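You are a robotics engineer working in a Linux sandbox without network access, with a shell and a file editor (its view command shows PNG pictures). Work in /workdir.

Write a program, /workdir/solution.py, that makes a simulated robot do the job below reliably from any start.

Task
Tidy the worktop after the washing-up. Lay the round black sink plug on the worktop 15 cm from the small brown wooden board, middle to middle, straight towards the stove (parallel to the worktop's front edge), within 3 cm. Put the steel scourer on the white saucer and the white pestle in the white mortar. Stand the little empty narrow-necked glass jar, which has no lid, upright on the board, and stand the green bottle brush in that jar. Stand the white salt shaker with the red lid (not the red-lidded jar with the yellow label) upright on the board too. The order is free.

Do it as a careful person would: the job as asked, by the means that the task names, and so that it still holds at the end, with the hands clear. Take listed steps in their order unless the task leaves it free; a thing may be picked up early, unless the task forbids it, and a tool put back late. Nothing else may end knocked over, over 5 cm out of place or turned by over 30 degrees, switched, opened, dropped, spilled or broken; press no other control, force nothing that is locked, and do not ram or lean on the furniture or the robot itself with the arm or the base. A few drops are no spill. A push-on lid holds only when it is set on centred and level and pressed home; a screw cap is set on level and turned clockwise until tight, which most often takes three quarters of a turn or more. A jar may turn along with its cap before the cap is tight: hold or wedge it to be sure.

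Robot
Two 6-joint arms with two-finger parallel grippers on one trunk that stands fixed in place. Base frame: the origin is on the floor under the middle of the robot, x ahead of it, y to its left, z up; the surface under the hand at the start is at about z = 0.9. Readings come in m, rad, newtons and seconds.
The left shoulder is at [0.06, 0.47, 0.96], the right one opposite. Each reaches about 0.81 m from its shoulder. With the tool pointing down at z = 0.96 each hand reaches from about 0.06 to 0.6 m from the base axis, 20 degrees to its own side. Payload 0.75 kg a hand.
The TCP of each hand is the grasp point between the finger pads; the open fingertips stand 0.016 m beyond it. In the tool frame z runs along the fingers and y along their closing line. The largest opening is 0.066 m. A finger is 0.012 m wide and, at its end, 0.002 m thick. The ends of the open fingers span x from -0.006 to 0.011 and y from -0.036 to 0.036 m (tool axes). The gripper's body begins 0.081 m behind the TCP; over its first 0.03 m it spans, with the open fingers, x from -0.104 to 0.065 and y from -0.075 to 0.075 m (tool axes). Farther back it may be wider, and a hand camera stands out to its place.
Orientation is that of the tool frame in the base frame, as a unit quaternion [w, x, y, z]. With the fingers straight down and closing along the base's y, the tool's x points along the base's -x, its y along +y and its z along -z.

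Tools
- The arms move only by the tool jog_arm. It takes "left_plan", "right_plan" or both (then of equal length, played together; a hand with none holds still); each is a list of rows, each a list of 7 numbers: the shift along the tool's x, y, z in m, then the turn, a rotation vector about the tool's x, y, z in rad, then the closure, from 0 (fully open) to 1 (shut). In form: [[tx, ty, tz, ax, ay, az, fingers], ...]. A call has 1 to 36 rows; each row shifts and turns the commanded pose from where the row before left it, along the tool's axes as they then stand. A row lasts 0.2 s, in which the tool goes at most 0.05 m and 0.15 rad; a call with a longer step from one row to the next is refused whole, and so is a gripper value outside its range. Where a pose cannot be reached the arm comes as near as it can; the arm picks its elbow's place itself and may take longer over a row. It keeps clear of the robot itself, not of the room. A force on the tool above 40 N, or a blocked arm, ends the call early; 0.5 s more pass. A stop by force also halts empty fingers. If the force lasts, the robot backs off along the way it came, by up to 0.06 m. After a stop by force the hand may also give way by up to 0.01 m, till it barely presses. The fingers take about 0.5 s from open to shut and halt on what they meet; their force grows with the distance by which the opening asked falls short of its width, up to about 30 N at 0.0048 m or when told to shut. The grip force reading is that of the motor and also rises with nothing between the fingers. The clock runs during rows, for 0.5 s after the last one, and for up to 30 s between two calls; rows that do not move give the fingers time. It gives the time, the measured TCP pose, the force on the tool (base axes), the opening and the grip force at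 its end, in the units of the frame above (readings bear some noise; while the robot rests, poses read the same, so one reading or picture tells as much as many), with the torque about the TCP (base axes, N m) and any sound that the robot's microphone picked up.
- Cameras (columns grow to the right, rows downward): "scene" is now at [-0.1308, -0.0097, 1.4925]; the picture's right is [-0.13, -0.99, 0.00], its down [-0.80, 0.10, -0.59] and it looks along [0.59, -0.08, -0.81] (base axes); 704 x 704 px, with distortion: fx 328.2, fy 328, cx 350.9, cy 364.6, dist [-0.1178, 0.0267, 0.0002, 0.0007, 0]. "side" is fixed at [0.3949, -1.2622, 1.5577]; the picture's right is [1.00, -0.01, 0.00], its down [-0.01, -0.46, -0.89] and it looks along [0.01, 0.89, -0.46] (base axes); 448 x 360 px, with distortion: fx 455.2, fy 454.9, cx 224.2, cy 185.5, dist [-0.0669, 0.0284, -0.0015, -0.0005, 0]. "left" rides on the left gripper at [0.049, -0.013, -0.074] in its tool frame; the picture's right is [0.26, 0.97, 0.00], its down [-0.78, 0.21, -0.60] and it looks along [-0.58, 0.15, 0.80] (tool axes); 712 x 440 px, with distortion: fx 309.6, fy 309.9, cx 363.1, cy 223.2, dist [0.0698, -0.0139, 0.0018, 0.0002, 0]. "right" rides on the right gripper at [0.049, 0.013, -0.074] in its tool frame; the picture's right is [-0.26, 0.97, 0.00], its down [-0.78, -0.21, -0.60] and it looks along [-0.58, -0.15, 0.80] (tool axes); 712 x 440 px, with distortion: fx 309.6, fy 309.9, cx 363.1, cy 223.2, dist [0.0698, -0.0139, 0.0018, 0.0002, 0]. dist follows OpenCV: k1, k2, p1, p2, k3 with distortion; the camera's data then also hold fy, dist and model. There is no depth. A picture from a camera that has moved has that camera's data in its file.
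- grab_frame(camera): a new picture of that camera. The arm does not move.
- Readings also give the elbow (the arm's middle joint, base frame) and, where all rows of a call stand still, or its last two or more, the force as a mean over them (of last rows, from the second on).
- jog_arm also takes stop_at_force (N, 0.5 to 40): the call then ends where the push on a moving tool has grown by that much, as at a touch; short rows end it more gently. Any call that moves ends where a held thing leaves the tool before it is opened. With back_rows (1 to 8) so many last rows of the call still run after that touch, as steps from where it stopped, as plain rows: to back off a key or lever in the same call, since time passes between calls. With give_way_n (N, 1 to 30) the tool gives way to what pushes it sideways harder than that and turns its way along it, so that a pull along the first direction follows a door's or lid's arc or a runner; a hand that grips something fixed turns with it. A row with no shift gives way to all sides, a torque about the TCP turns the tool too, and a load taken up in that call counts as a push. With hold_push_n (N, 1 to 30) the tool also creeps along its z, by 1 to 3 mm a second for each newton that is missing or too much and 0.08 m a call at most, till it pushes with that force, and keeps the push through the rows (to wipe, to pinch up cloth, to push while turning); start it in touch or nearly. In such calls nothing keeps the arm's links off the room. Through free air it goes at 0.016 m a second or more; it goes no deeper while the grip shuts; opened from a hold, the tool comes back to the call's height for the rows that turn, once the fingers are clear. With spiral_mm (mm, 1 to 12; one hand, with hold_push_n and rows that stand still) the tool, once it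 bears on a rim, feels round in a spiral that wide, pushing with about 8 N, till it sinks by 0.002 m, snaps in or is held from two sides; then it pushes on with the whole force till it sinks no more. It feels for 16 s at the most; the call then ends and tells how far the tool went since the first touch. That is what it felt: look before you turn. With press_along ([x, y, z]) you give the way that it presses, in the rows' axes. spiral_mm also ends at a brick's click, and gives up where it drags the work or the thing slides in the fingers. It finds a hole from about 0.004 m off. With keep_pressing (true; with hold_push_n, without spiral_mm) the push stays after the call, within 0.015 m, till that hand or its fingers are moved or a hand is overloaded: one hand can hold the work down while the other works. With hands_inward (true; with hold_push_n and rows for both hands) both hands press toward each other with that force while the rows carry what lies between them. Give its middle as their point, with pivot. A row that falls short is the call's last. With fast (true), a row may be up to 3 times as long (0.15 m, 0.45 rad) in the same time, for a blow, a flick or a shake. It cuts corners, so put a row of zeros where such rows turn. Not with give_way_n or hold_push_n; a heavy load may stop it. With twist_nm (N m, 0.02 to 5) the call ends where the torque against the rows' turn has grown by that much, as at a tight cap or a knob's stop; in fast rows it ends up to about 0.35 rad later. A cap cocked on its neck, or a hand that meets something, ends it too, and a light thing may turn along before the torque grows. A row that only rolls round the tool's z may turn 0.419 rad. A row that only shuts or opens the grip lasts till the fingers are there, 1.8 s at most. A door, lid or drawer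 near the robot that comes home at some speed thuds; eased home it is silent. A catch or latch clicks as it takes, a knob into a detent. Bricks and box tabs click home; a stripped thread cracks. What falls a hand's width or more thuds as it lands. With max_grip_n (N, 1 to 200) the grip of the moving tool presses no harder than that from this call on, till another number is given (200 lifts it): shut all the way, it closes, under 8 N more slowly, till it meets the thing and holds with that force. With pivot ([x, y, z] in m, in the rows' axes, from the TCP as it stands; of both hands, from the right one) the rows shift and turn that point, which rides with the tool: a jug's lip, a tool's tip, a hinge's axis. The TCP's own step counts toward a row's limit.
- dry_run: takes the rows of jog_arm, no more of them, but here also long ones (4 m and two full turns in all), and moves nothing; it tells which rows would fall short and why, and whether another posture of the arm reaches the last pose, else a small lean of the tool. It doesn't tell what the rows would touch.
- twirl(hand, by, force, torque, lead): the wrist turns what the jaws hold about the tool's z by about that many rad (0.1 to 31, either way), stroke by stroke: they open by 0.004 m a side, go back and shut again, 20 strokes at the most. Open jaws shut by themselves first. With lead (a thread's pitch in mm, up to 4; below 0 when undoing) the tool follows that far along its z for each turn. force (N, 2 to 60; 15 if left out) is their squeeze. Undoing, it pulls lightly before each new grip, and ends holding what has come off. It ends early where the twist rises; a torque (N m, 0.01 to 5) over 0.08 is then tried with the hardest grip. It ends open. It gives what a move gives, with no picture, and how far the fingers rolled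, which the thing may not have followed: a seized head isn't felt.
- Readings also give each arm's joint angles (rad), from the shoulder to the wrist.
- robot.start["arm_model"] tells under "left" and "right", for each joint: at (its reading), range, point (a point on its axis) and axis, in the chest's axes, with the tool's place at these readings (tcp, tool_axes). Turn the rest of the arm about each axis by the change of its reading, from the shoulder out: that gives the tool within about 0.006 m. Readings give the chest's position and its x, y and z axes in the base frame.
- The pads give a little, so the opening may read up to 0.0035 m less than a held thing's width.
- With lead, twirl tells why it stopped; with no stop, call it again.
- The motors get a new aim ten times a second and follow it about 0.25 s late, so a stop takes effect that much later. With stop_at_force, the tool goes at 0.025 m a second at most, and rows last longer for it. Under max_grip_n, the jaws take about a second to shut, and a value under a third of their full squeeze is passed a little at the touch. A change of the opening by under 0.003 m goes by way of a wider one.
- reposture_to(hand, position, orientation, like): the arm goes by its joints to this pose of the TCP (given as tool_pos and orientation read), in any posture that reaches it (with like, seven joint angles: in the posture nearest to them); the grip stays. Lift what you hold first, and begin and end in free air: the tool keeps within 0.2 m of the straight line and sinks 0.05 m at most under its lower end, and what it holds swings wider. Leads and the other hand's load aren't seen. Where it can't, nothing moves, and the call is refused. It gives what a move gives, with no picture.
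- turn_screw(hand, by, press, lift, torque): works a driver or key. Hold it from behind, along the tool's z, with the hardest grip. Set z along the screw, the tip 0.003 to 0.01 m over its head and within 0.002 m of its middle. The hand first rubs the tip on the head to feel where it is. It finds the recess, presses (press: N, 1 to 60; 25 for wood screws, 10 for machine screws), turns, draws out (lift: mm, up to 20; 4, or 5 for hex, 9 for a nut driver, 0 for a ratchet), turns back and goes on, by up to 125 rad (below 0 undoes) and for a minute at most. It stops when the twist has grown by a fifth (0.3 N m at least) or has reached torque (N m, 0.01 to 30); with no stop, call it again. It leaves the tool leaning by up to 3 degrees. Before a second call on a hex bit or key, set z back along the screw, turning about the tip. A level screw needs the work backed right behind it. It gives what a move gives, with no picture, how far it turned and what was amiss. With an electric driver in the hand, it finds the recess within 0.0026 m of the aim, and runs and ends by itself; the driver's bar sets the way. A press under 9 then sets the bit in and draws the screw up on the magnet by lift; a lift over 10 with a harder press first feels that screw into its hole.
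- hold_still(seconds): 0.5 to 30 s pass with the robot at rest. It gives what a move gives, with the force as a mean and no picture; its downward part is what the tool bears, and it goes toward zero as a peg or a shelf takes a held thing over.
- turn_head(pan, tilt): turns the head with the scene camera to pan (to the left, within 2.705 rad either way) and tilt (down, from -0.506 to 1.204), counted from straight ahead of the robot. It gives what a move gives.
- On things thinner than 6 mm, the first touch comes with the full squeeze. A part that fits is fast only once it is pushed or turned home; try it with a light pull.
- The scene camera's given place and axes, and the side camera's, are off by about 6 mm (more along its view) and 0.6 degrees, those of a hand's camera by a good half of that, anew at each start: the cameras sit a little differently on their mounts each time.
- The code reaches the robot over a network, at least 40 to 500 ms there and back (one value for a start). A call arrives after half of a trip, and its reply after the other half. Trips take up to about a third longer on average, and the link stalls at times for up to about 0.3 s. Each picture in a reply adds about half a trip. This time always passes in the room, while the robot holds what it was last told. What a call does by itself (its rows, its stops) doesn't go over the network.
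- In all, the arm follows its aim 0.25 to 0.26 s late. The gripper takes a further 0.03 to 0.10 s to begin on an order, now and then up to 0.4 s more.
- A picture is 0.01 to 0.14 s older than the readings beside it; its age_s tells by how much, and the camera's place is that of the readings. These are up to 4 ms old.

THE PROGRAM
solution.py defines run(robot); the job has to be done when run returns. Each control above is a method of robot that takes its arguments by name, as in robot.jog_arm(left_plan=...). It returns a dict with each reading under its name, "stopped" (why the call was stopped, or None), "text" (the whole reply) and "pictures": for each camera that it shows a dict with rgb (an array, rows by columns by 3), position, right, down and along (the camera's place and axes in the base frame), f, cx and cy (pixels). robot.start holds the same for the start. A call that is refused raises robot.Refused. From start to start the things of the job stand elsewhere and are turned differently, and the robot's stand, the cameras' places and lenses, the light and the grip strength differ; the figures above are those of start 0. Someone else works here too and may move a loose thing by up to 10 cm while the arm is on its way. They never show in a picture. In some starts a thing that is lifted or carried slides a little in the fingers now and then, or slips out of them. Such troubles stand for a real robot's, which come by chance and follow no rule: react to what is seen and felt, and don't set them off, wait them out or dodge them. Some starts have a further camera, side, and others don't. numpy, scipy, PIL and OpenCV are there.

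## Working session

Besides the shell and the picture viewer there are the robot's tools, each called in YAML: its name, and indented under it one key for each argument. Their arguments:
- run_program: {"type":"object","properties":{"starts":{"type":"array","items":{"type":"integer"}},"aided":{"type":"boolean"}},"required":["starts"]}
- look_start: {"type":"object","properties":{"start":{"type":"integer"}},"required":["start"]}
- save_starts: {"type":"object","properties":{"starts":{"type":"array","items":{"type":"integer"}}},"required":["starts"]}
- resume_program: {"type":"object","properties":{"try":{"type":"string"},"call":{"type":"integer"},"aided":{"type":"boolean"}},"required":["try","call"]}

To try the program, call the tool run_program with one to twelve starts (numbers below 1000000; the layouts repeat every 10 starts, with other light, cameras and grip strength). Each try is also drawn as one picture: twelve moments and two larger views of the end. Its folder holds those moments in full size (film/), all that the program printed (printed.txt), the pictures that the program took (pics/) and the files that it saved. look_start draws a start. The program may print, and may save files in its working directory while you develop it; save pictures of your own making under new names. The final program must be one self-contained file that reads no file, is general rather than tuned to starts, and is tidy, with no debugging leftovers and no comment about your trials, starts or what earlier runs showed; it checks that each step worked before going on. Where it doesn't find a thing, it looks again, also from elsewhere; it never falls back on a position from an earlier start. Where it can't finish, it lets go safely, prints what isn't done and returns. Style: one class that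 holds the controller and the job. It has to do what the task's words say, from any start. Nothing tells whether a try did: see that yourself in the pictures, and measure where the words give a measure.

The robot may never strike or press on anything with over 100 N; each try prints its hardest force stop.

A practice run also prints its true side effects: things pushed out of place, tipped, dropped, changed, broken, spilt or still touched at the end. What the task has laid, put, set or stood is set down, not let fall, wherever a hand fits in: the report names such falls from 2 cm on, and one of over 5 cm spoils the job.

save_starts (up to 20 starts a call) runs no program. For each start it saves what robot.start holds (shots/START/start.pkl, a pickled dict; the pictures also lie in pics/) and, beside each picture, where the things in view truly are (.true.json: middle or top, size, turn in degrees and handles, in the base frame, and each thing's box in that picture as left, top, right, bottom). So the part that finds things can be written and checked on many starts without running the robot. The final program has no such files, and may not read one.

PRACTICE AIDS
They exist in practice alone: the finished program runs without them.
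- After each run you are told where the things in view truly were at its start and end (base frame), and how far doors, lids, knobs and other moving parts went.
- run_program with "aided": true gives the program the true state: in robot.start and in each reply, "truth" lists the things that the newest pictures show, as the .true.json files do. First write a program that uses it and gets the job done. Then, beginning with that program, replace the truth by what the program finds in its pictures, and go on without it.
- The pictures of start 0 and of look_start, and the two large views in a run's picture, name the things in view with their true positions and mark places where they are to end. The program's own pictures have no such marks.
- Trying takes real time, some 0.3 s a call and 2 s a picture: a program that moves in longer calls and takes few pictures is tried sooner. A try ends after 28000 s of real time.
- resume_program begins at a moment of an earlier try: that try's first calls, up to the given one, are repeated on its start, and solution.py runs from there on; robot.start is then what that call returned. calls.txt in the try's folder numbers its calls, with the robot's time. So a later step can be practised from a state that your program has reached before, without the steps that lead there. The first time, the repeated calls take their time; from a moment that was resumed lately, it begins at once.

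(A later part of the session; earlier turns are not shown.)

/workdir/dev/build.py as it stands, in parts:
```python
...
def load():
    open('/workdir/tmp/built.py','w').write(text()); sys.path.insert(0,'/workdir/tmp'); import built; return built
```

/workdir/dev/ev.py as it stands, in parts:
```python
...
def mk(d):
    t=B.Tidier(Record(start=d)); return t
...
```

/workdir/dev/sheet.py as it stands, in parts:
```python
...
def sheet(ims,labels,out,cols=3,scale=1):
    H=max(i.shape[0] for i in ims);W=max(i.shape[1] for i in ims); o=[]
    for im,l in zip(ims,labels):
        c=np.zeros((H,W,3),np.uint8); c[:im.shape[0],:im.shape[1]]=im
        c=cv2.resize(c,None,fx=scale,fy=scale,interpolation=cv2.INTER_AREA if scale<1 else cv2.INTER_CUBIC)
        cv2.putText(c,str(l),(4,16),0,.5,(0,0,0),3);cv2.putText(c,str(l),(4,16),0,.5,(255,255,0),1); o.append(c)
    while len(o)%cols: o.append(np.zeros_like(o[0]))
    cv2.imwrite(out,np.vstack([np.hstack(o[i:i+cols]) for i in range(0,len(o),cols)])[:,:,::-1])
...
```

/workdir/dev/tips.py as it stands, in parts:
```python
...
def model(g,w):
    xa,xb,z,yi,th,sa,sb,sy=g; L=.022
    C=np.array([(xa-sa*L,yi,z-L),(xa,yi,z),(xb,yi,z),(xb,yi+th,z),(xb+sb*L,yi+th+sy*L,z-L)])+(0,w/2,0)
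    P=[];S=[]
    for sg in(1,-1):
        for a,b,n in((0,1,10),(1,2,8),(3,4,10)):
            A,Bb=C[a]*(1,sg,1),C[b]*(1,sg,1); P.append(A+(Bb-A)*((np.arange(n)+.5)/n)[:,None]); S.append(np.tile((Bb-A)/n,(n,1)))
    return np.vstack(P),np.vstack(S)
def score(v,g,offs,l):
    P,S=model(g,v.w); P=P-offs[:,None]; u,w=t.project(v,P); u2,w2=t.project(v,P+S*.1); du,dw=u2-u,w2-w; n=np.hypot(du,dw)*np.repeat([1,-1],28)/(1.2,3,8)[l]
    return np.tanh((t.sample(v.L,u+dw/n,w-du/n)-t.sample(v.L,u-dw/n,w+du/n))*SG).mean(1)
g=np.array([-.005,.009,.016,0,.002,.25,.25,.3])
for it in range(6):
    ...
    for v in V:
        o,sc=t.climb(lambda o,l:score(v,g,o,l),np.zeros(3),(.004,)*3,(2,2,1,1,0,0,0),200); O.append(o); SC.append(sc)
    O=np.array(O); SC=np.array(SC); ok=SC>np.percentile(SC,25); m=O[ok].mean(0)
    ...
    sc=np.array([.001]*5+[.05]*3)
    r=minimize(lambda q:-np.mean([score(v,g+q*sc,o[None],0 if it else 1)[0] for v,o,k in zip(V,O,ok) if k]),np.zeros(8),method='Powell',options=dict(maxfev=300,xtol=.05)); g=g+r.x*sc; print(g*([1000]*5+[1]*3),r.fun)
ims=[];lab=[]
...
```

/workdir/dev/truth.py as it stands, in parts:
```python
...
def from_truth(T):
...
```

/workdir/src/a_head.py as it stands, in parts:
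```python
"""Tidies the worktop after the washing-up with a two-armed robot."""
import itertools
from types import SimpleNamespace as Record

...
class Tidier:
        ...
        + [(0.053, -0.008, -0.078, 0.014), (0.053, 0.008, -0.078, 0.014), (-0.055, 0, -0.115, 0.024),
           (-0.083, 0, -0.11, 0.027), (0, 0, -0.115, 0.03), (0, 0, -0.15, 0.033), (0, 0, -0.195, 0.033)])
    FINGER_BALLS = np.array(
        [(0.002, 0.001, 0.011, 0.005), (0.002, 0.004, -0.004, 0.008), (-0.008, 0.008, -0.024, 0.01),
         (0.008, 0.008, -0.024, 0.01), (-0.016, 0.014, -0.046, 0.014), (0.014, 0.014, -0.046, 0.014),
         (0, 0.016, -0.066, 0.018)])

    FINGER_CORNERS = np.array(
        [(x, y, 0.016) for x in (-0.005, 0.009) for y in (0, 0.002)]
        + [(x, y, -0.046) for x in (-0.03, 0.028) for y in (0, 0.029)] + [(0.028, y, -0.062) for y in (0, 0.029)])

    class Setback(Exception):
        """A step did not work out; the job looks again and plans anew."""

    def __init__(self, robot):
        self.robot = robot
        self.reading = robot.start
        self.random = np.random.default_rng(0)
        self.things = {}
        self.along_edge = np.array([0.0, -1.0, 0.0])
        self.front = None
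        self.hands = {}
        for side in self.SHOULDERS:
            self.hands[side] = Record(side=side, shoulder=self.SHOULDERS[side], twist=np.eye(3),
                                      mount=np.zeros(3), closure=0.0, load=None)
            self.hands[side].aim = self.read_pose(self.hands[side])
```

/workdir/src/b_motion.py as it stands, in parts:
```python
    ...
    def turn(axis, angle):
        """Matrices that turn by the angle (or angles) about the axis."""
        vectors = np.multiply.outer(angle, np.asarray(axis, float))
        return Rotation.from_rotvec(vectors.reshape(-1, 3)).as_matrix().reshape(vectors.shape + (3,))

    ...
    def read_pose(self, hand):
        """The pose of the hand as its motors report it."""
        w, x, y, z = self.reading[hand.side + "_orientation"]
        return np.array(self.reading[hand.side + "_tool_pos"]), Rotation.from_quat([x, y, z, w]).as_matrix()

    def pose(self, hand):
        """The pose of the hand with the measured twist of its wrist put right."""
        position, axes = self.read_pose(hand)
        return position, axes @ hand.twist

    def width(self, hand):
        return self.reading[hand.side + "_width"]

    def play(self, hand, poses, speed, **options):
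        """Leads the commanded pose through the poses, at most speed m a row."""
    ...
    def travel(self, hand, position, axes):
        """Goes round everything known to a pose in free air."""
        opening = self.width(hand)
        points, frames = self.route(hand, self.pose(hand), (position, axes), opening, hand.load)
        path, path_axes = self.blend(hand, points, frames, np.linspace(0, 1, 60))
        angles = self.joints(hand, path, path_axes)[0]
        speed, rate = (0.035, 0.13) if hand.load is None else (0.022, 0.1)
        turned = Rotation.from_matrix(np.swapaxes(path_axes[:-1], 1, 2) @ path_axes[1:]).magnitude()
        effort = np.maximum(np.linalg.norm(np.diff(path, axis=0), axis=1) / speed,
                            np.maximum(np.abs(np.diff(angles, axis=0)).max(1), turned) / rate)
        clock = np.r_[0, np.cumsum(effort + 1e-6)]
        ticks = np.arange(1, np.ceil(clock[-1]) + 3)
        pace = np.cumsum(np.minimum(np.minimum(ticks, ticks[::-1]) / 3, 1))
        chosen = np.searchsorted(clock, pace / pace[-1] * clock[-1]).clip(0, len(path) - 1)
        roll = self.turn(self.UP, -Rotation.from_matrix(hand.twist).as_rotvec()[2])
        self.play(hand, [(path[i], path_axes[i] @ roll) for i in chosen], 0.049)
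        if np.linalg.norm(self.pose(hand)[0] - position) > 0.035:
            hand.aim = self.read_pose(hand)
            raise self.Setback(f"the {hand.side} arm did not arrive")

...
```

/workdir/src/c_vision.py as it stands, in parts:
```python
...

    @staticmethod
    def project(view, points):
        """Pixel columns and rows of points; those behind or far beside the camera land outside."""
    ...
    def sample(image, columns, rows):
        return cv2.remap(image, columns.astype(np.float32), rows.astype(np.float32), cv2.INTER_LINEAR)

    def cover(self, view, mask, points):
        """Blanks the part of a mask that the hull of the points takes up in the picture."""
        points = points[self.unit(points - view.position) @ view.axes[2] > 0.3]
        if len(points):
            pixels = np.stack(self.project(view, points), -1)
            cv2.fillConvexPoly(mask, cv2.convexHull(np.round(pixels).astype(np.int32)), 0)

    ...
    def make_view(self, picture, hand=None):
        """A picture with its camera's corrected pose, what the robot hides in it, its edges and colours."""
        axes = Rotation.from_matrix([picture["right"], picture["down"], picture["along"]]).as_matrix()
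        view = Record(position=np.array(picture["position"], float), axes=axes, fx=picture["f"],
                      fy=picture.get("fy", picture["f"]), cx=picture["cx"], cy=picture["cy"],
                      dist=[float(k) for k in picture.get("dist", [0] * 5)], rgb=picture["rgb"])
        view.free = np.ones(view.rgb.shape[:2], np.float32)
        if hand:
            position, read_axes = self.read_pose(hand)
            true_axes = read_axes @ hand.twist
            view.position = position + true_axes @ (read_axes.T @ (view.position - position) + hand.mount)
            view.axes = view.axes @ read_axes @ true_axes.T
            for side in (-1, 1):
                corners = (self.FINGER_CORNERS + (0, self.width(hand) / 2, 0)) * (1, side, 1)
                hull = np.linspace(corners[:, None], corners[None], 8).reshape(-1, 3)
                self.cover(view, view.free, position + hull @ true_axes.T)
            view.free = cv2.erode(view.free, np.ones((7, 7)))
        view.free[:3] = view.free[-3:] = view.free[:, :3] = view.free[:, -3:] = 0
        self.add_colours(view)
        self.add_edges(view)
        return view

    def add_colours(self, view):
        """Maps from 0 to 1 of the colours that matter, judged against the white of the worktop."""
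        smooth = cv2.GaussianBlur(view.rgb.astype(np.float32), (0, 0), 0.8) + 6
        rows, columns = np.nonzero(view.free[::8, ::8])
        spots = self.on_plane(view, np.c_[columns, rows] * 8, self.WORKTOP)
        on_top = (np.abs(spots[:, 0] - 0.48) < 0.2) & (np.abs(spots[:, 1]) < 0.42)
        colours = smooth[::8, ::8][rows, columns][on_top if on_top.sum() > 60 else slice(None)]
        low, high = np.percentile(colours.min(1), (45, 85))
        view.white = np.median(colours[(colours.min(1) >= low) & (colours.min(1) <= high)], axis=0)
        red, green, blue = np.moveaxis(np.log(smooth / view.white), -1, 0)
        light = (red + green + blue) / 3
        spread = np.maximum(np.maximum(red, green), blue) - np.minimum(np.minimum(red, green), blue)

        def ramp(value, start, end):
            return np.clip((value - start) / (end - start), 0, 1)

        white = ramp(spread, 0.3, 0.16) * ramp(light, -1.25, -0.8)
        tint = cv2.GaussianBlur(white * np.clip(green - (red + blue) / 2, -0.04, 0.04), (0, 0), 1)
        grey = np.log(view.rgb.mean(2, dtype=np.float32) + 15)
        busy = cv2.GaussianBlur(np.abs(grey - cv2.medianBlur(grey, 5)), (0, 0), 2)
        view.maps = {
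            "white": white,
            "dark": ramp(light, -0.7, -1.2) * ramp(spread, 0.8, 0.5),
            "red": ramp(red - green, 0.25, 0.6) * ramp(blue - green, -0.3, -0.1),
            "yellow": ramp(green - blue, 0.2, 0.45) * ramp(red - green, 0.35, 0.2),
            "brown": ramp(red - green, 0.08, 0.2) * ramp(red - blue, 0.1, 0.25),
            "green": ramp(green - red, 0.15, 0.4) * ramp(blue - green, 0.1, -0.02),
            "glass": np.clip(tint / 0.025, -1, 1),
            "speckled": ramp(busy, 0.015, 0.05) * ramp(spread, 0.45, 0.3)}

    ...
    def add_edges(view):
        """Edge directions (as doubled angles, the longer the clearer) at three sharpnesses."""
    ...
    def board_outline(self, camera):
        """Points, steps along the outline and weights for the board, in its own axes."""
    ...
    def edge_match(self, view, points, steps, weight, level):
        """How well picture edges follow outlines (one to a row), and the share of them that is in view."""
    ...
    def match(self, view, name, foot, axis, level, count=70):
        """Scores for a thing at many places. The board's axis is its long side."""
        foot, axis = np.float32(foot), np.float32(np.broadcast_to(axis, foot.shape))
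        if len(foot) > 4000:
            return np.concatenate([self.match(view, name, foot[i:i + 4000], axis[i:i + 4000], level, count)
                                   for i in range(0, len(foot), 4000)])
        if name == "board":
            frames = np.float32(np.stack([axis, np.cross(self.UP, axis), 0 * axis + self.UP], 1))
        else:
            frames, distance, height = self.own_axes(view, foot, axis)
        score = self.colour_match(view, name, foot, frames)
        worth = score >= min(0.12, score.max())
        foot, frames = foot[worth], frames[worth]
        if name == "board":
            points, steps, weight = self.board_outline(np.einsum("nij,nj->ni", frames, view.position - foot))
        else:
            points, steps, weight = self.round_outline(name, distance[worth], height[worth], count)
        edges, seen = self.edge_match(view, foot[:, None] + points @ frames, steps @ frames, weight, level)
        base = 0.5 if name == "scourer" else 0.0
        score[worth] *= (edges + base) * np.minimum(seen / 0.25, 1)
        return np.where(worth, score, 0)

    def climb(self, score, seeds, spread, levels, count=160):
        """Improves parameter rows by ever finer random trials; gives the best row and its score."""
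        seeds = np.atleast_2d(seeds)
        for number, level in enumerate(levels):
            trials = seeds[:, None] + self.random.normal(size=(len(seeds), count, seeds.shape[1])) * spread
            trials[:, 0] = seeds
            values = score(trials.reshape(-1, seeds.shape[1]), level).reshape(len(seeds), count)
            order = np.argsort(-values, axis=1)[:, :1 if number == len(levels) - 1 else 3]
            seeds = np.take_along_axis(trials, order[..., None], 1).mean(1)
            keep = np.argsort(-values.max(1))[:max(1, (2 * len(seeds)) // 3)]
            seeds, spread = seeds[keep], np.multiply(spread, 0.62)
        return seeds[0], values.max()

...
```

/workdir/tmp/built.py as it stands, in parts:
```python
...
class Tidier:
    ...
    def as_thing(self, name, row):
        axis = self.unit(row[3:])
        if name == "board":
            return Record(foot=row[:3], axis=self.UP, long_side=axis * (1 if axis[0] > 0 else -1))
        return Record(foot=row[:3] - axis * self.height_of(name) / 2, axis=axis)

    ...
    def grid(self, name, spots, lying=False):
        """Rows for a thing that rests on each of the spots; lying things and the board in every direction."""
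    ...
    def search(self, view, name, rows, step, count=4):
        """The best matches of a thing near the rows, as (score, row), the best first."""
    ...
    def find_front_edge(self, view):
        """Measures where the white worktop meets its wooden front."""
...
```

View /workdir/tmp/s.png

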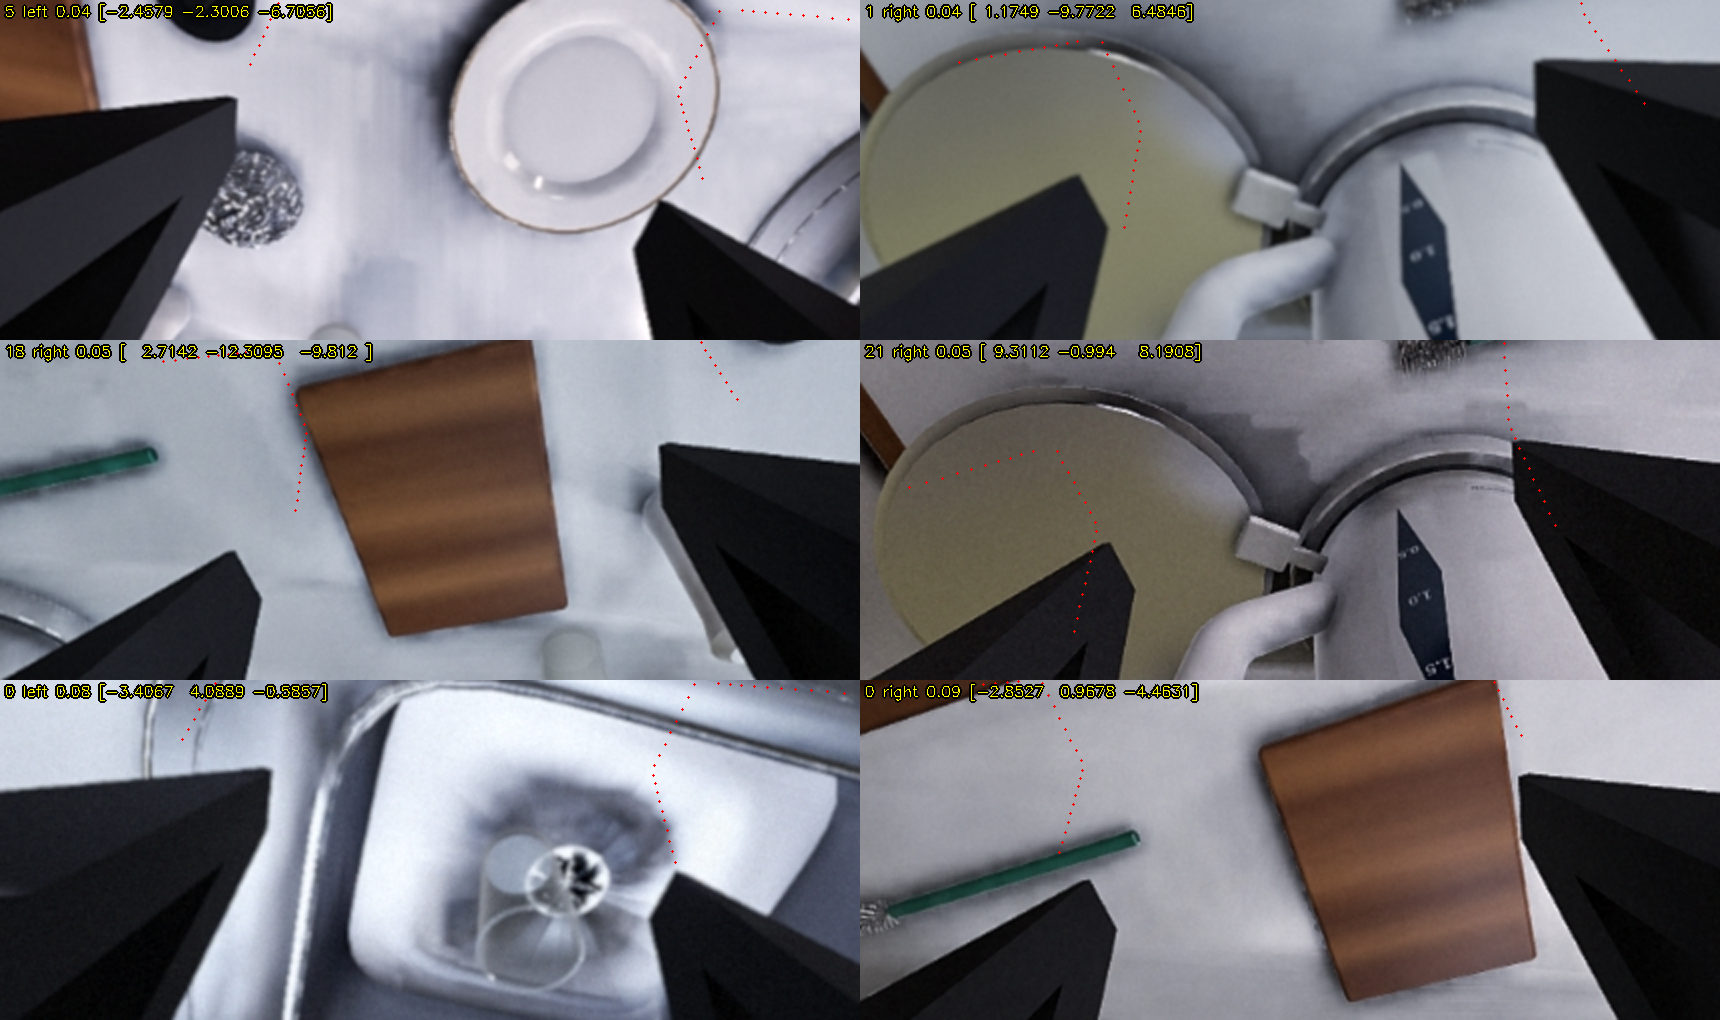

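```bash
cd /workdir && sed -i 's/SG=-1/SG=1/' dev/tips.py && python3 dev/tips.py
```

```text
0 score [0.2897 0.3333 0.3901 0.4552] mean [-0.6606 -0.1324  4.0431] L [-0.5443  0.1859  3.009 ] R [-1.6149  0.1717  5.0672] sd [2.9503 2.4366 4.2769]
[-6.0902  8.92   16.394  -0.0488  2.0361  0.1113  0.2301  0.3228] -0.5571289
1 score [0.2783 0.3345 0.4302 0.5197] mean [-1.1306  0.2278  5.1807] L [-1.1032  0.1659  4.2498] R [-1.5047 -0.0921  5.0993] sd [2.8193 2.2248 3.0127]
[-4.064   9.9647 11.2192 -0.1558  2.0728  0.143   0.2349  0.331 ] -0.4643618
2 score [0.3324 0.3717 0.4633 0.5462] mean [-0.6888  0.0817  1.8659] L [-0.432   0.2667  0.5832] R [-1.2088  0.1499  2.2847] sd [2.7874 2.0864 3.3334]
[-2.9824 10.6211  9.4002 -0.2336  2.1381  0.1438  0.2345  0.3329] -0.4932641
3 score [0.3405 0.3805 0.4556 0.5487] mean [ 0.1746  0.2485 -0.5542] L [ 0.5258  0.6646 -1.9162] R [-0.3132  0.231   0.1386] sd [3.2081 2.2068 3.7791]
[-3.0104 10.4382  9.9923 -0.2431  2.1204  0.1432  0.2341  0.3334] -0.4915251
4 score [0.3431 0.3786 0.4594 0.547 ] mean [ 0.1279  0.1938 -0.8307] L [ 0.7251  0.4345 -2.5211] R [-0.2205  0.2057  0.1508] sd [3.2409 2.1667 3.9119]
[-2.812  10.2755 10.9991 -0.306   2.0731  0.1461  0.2284  0.3496] -0.48799548
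5 score [0.2965 0.3863 0.4554 0.5234] mean [ 0.2483  0.37   -0.8876] L [ 0.6639  0.4309 -1.9151] R [ 0.0095  0.3214 -0.1949] sd [3.2417 2.296  3.609 ]
[-2.6741  9.9891 11.9811 -0.3784  2.0761  0.1507  0.2273  0.3558] -0.481283
```

View /workdir/tmp/s.png

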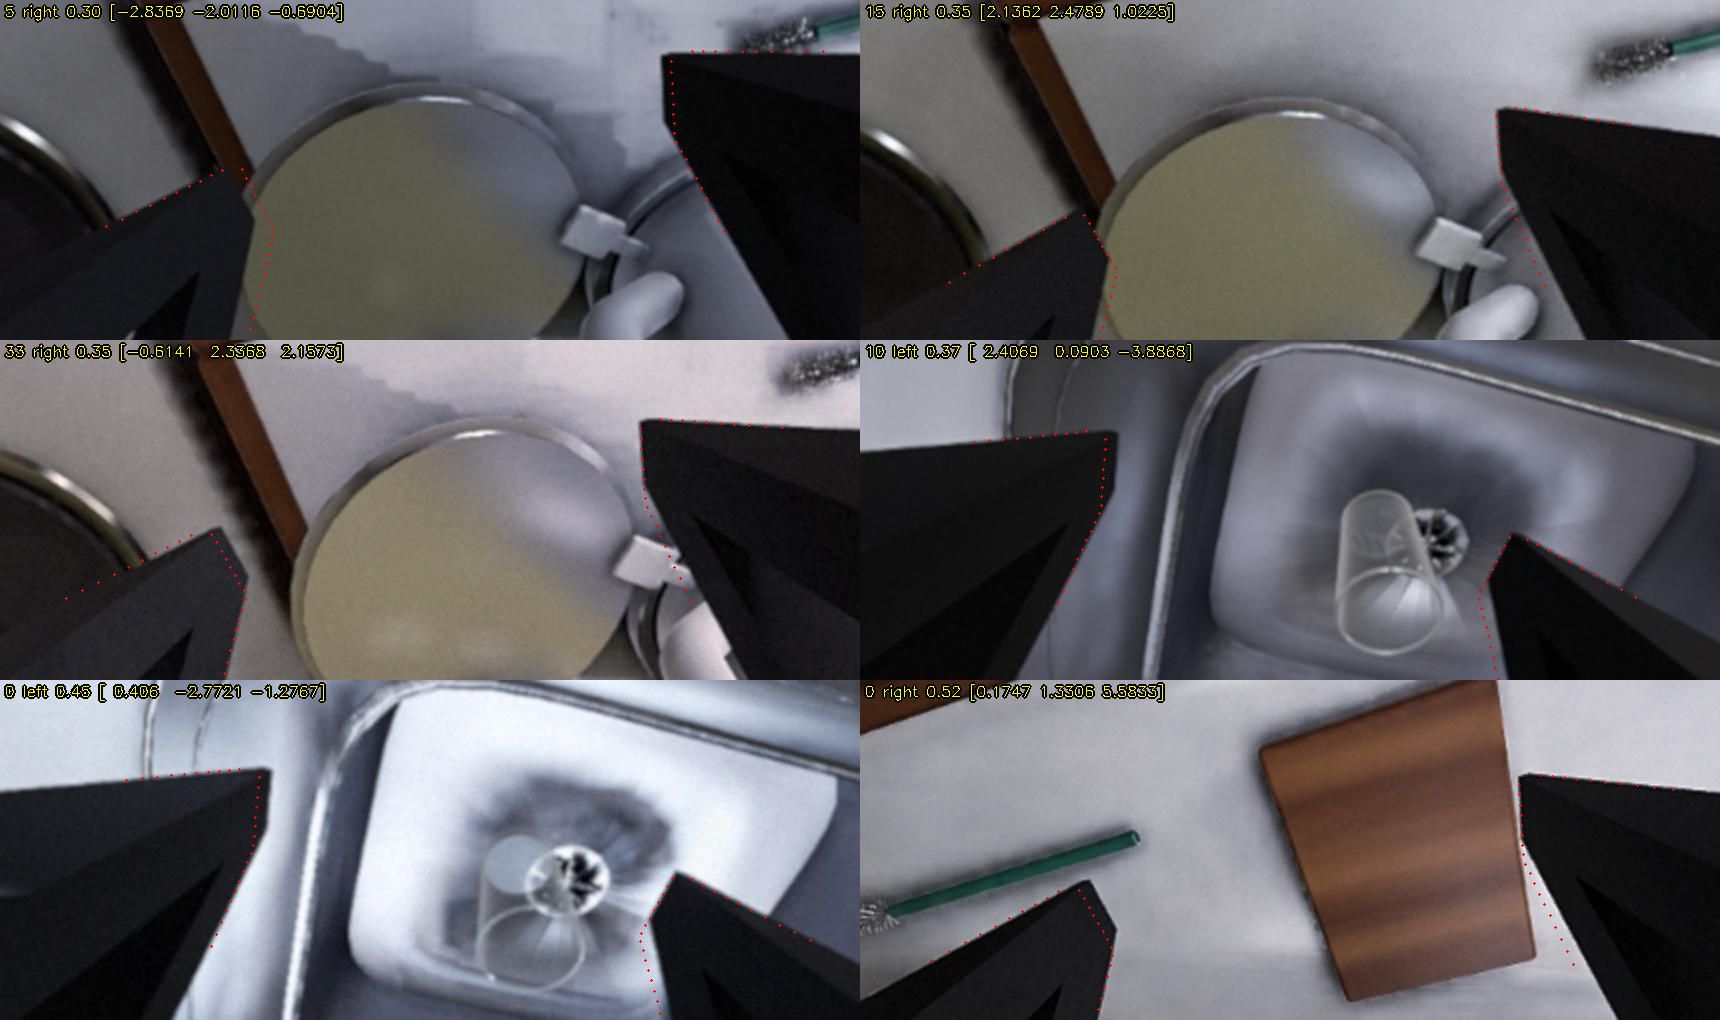

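```bash
cd /workdir && python3 - <<'E'
p='src/c_vision.py'; s=open(p).read()
a=s.index('    def climb'); b=s.index('    @staticmethod\n    def peaks')
s=s[:a]+'''    def climb(self, score, row, spread, levels, count=160):
        """Improves a row of numbers by random trials that gather round the best; gives it with its score."""
        elite = max(count // 12, 6)
        weights = np.log(elite + 0.5) - np.log(np.arange(1, elite + 1))
        weights /= weights.sum()
        best, shape = row, np.diag(spread)
        for level in levels:
            draws = self.random.normal(size=(count, len(row)))
            trials = np.vstack([row + draws @ shape, row, best])
            values = score(trials, level)
            order = np.argsort(-values[:count])[:elite]
            best, row = trials[values.argmax()], weights @ trials[order]
            scatter = (weights * draws[order].T) @ draws[order]
            shape = np.linalg.cholesky(0.75 * scatter + 0.16 * np.eye(len(row))).T @ shape
        return best, float(values.max())

'''+s[b:]
open(p,'w').write(s)
s=open('dev/tips.py').read()
s=s.replace("xa,xb,z,yi,th,sa,sb,sy=g","xa,xb,z,yi,th,sa,sb,sy,si=g").replace("(xa-sa*L,yi,z-L)","(xa-sa*L,yi+si*L,z-L)").replace(".25,.25,.3])",".15,.23,.33,.03])").replace("[.05]*3","[.05]*4").replace("np.zeros(8)","np.zeros(9)").replace("[1]*3","[1]*4")
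s=s.replace("(2,2,1,1,0,0,0),200","(2,2,2,1,1,1,1,0,0,0),120").replace("maxfev=300","maxfev=500").replace("0 if it else 1","0 if it>2 else 1")
open('dev/tips.py','w').write(s)
E
python3 dev/tips.py
```

```text
0 score [0.291  0.3221 0.3974 0.5078] mean [-1.0246  0.4409  4.0015] L [-0.3193  0.2181  2.1444] R [-1.2768  0.4294  4.9055] sd [3.3846 2.2872 4.5846]
[-1.8476  7.5098 19.7096 -0.384   3.0364  0.1945  0.2496  0.29    0.0187] -0.7288292
1 score [0.3707 0.5567 0.6677 0.7497] mean [-0.6956  0.4021  4.6194] L [-0.6327  0.2565  3.5982] R [-0.9792  0.3868  4.4595] sd [2.7242 2.2014 3.4068]
[-1.1106  8.3939 15.2355 -0.4268  2.4458  0.3366  0.2575  0.2582  0.0895] -0.83621335
2 score [0.4186 0.5939 0.6855 0.7669] mean [-0.0718  0.4032  0.1606] L [-0.0235  0.1893 -0.7147] R [-0.6622  0.637   0.7759] sd [2.7192 2.2113 3.4014]
[-1.0309  8.515  15.2477 -0.4257  2.2352  0.3573  0.2562  0.2565  0.0979] -0.83535355
3 score [0.5063 0.5916 0.6829 0.7646] mean [-0.0375  0.4031  0.1688] L [ 0.0056  0.1752 -0.7041] R [-0.716   0.7025  0.9807] sd [2.713  2.2114 3.3804]
[-0.9937  8.5525 15.0788 -0.4257  2.2352  0.3573  0.2562  0.2565  0.0979] -0.7105664
4 score [0.5065 0.5966 0.683  0.7645] mean [ 0.0037  0.4043 -0.0079] L [ 0.0469  0.178  -0.8784] R [-0.681   0.7021  0.821 ] sd [2.7179 2.2119 3.3983]
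[-0.9976  8.5487 15.087  -0.4257  2.2352  0.3573  0.2562  0.2565  0.0979] -0.71054935
5 score [0.4394 0.5965 0.6828 0.7645] mean [-0.0021  0.4044  0.0028] L [ 0.0445  0.1803 -0.8731] R [-0.5841  0.6572  0.6129] sd [2.7192 2.2094 3.3992]
[-0.9955  8.5507 15.0842 -0.4257  2.2353  0.3573  0.2562  0.2565  0.0979] -0.710551
```

View /workdir/tmp/s.png

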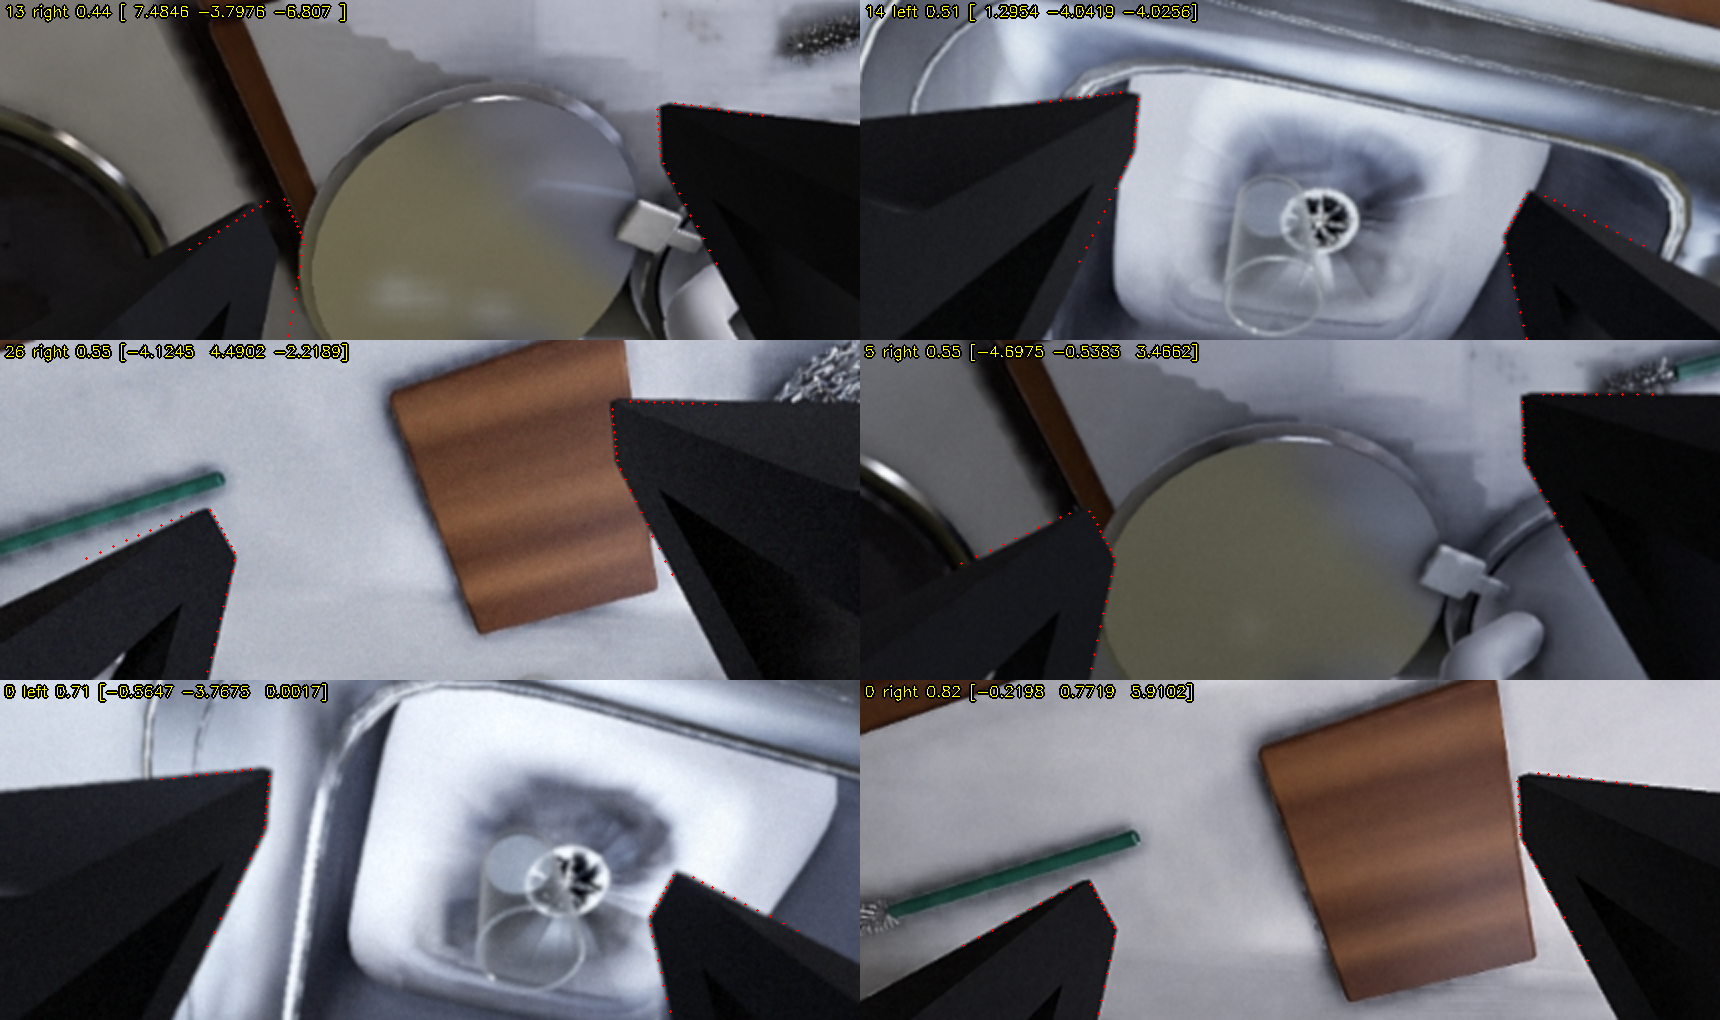

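```bash
cd /workdir && python3 - <<'E'
p='src/c_vision.py'; s=open(p).read()
a=s.index('        if hand:\n            position, read_axes'); b=s.index('    def add_colours')
s=s[:a]+'''        if hand:
            view.position, view.axes = self.in_tool(view, hand)
            for side in (-1, 1):
                corners = (self.FINGER_CORNERS + (0, self.width(hand) / 2, 0)) * (1, side, 1)
                self.cover(view, view.free, np.linspace(corners[:, None], corners[None], 8).reshape(-1, 3))
            view.free = cv2.erode(view.free, np.ones((7, 7)))
            position, axes = self.pose(hand)
            view.position, view.axes = position + axes @ view.position, view.axes @ axes.T
        else:
            view.position += self.scene_offset
        view.free[:3] = view.free[-3:] = view.free[:, :3] = view.free[:, -3:] = 0
        self.add_colours(view)
        self.add_edges(view)
        return view

    def in_tool(self, view, hand):
        """A hand camera's place and axes in its tool's frame."""
        position, axes = self.read_pose(hand)
        return axes.T @ (view.position - position) + hand.mount, view.axes @ axes

'''+s[b:]
open(p,'w').write(s)
p='src/b_motion.py'; s=open(p).read()
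s=s.replace('''        """The pose of the hand with the measured twist of its wrist put right."""
        position, axes = self.read_pose(hand)
        return position, axes @ hand.twist''','''        """The pose of the hand with its measured offset and the twist of its wrist put right."""
        position, axes = self.read_pose(hand)
        return position + hand.offset, axes @ hand.twist''')
s=s.replace('''        roll = self.turn(self.UP, -Rotation.from_matrix(hand.twist).as_rotvec()[2])
        self.play(hand, [(path[i], path_axes[i] @ roll) for i in chosen], 0.049)''','''        self.play(hand, [(path[i] - hand.offset, path_axes[i] @ hand.twist.T) for i in chosen], 0.049)''')
open(p,'w').write(s)
p='src/a_head.py'; s=open(p).read()
s=s.replace("import itertools\n","")
s=s.replace('''        self.front = None
''','''        self.front = None
        self.scene_offset = np.zeros(3)
''').replace("mount=np.zeros(3), closure","offset=np.zeros(3), mount=np.zeros(3), closure")
s=s.replace('''        [(x, y, 0.016) for x in (-0.005, 0.009) for y in (0, 0.002)]
        + [(x, y, -0.046) for x in (-0.03, 0.028) for y in (0, 0.029)] + [(0.028, y, -0.062) for y in (0, 0.029)])
''','''        [(x, y, 0.0153) for x in (-0.0015, 0.009) for y in (-0.0005, 0.002)]
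        + [(x, y, -0.046) for x in (-0.026, 0.026) for y in (0.002, 0.024)] + [(0.028, y, -0.062) for y in (0, 0.029)])
    FINGERTIP_EDGES = np.array([[(-0.0088, 0.0018, -0.0069), (-0.001, -0.0004, 0.0151)],
                                [(-0.001, -0.0004, 0.0151), (0.0086, -0.0004, 0.0151)],
                                [(0.0086, 0.0018, 0.0151), (0.0142, 0.0074, -0.0069)]])
''')
open(p,'w').write(s)
E
cat > src/c_xcalib.py <<'E'
    # ------------------------------------------------------------------ calibration

    def fingertip_rating(self, hand, view):
        """A function that rates shifts of the hand's camera by the dark fingertips' outline in the view."""
        position, axes = self.pose(hand)
        light = cv2.GaussianBlur(np.log(view.rgb.mean(2, dtype=np.float32) + 20), (0, 0), 0.8)
        edges = self.FINGERTIP_EDGES + (0, self.width(hand) / 2, 0)
        edges = np.vstack([edges, edges[:, ::-1] * (1, -1, 1)])
        points = np.linspace(edges[:, 0], edges[:, 1], 12)[1:-1].reshape(-1, 3)
        steps = np.tile(edges[:, 1] - edges[:, 0], (10, 1))

        def rating(shifts, level):
            pixels, ahead = (np.array(self.project(view, position + (spots - shifts[:, None]) @ axes.T))
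                             for spots in (points, points + 0.01 * steps))
            outward = (ahead - pixels)[::-1] / np.linalg.norm(ahead - pixels, axis=0) * (1.2, 3, 8)[level]
            outward[1] *= -1
            return np.tanh(self.sample(light, *(pixels + outward)) - self.sample(light, *(pixels - outward))).mean(1)

        return rating

    def measure_mount(self, hand, ratings):
        """Finds how far the hand's camera sits from where it should."""
        fits = [self.climb(lambda shifts, level: sum(rating(shifts, level) for rating in ratings), np.zeros(3),
                           (0.004, 0.004, 0.004), (2, 2, 2, 1, 1, 1, 1, 0, 0, 0), 200) for _ in range(3)]
        hand.mount = hand.mount + max(fits, key=lambda fit: fit[1])[0]

    def measure_wrist(self, hand, view):
        """Finds the wrist's twist from the board's outline; gives where the hand sees the board, from its place."""
        board = self.things["board"]
        position, axes = self.pose(hand)
        frame = np.array([board.long_side, np.cross(self.UP, board.long_side), self.UP])
        points, steps, weight = self.board_outline(frame @ (view.position - board.foot)[None].T[:, 0][None].T[:, 0][None].T[:, 0])
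        return
E
python3 - <<'E'
p='/workdir/src/c_xcalib.py'; s=open(p).read()
a=s.index('        points, steps, weight = self.board_outline')
s=s[:a]+'''        points, steps, weight = self.board_outline((view.position - board.foot)[None] @ frame.T)

        def rating(rows, level):
            back = self.turn(axes[:, 2], rows[:, 3])
            outline = position + (board.foot + points @ frame + rows[:, None, :3] - position) @ back
            return self.edge_match(view, outline, steps @ frame @ back, weight, level)[0]

        fits = [self.climb(rating, np.array([0, 0, 0, twist]), (0.012, 0.012, 0.005, 0.03),
                           (2, 2, 2, 2, 1, 1, 1, 0, 0, 0), 300) for twist in (-0.07, 0, 0.07)]
        row, score = max(fits, key=lambda fit: fit[1])
        if score < 0.55:
            raise self.Setback(f"the {hand.side} hand does not see the board where it was")
        hand.twist = hand.twist @ self.turn(self.UP, row[3])
        return row[:3], score

'''
open(p,'w').write(s)
E
cat > dev/t6.py <<'E'
from ev import *
CAL={}
for f in sorted(glob.glob('/workdir/runs/00[456]*/log.pkl')):
    L=pickle.load(open(f,'rb')); t=mk(L[0][1]); th,fr=from_truth(L[1][3]); v=t.make_view(L[1][1]); t.find_front_edge(v)
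    x,y=np.meshgrid(np.arange(t.front+.02,t.front+.5,.014),np.arange(-.62,.55,.014))
    b=t.as_thing('board',t.search(v,'board',t.grid('board',np.c_[x.ravel(),y.ravel(),0*x.ravel()+.9]),.014)[0][1]); t.things['board']=b
    print(f.split('/')[3],'scene err',(b.foot-th['board'].foot)*1000,'yaw %.1f'%np.degrees(np.cross(th['board'].long_side,b.long_side)[2]))
    for i,e in enumerate(L):
        if e[0]!='calib': continue
        t.reading=e[2]; c=e[1]
        h=min(t.hands.values(),key=lambda h:np.linalg.norm(t.read_pose(h)[0]-c['position'])); h.twist=np.eye(3); h.mount=np.zeros(3)
        t.measure_mount(h,[t.fingertip_rating(h,t.make_view(c,h))])
        try: o,sc=t.measure_wrist(h,t.make_view(c,h))
        except t.Setback as ex: print(ex); continue
        roll=np.degrees(Rot.from_matrix(h.twist).as_rotvec()[2])
        print('   ',i,h.side,'mount',(h.mount*1000).round(1),'roll %.1f'%roll,'err',((b.foot+o-th['board'].foot)*1000).round(1),'%.2f'%sc)
        CAL.setdefault((f,h.side),(h.mount.copy(),h.twist.copy(),b.foot+o-th['board'].foot))
pickle.dump(CAL,open('tmp/cal.pkl','wb'))
E
time python3 dev/t6.py
```

```text
004_start5 scene err [18.6487  2.2318 -0.    ] yaw -0.1
005_start0 scene err [ 6.4841  4.5973 -0.    ] yaw 0.4
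    2 left mount [-0.9 -3.9 -0.8] roll -1.5 err [ 12.3 -10.9 -29. ] 0.89
    3 left mount [-1.3 -3.7 -0.3] roll -2.0 err [ 17.5 -25.7 -23.5] 0.95
    5 right mount [-0.7  0.6  5.6] roll 4.9 err [20.6 -3.8  8.4] 0.90
    6 right mount [-0.7  0.8  5.9] roll 7.6 err [43.7 24.6 -2.9] 0.80
006_start1 scene err [ 0.417   1.8004 -0.    ] yaw 0.2
    2 left mount [-2.9  4.5 -1.5] roll -2.8 err [ 18.4   6.2 -38.6] 0.86
    3 left mount [-3.2  4.2 -1.3] roll -3.5 err [ 20.5 -26.6 -39.9] 0.85
    5 right mount [-6.  -1.5  8.1] roll -0.0 err [ 3.9 11.5 -1.4] 0.94
    6 right mount [-5.7 -1.2  8.4] roll 0.5 err [31.6 42.4 -7.2] 0.85
006_start19 scene err [ 1.2189 -1.5758 -0.    ] yaw 0.6
    2 left mount [ 5.6 -3.2 -4.9] roll -1.1 err [-18.6 -14.6  -3. ] 0.86
    3 left mount [ 5.7 -3.4 -4.8] roll 0.8 err [  8.5 -11.2  -1.5] 0.96
    5 right mount [-3.6  2.5  1.3] roll 1.3 err [  2.6   6.9 -18. ] 0.94
    6 right mount [-3.8  3.1  1.4] roll 0.9 err [ 19.1  17.8 -17.9] 0.83
006_start3 scene err [-4.0286  0.3929 -0.    ] yaw 0.6
    2 left mount [ 1.6 -0.5 -6.4] roll -1.7 err [ 23.8   8.8 -26.7] 0.99
    3 left mount [ 1.  -1.2 -5.8] roll -2.9 err [ 20.1 -14.2 -24.6] 0.94
    5 right mount [-0.2  2.3  1.1] roll 2.0 err [19.7 -1.4 -1.9] 0.84
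    6 right mount [-0.7  2.2  1. ] roll 4.1 err [ 4.5 22.4 -1. ] 0.87
006_start7 scene err [-3.5743  2.0297 -0.    ] yaw 0.6
    2 left mount [-0.8 -1.3  1.7] roll 2.4 err [  4.8  -5.4 -14.6] 1.03
    3 left mount [-1.2 -1.4  1.9] roll 2.7 err [ 10.7 -13.2 -12.2] 1.05
    5 right mount [1.3 0.1 1.4] roll -0.6 err [ 12.2  -7.9 -21. ] 0.91
    6 right mount [0.4 0.7 1.3] roll 0.9 err [ 26.5  23.2 -28.2] 0.73
real	0m7.486s
user	0m7.430s
sys	0m0.196s
```

```bash
cd /workdir && cat > dev/t7.py <<'E'
from ev import *
CAL=pickle.load(open('tmp/cal.pkl','rb')); ims=[];lab=[]
for f in sorted(glob.glob('/workdir/runs/006*[13]/log.pkl')):
    L=pickle.load(open(f,'rb')); t=mk(L[0][1]); th,fr=from_truth(L[1][3])
    for i in (2,3,6):
        e=L[i]; t.reading=e[2]; c=e[1]
        h=min(t.hands.values(),key=lambda h:np.linalg.norm(t.read_pose(h)[0]-c['position'])); h.mount,h.twist,_=CAL[f,h.side]
        v=t.make_view(c,h); im=c['rgb'].copy()
        for n in th:
            if n not in('kettle','spice jar'): outline(t,v,n,th[n],im,(255,0,0))
        ims.append(im[:300]); lab.append(f'{f[-12:-8]} {i} f={c["f"]} {c["dist"]}')
sheet(ims,lab,'tmp/s.png',2,1.2)
E
python3 dev/t7.py
```

```text
(no output)
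```

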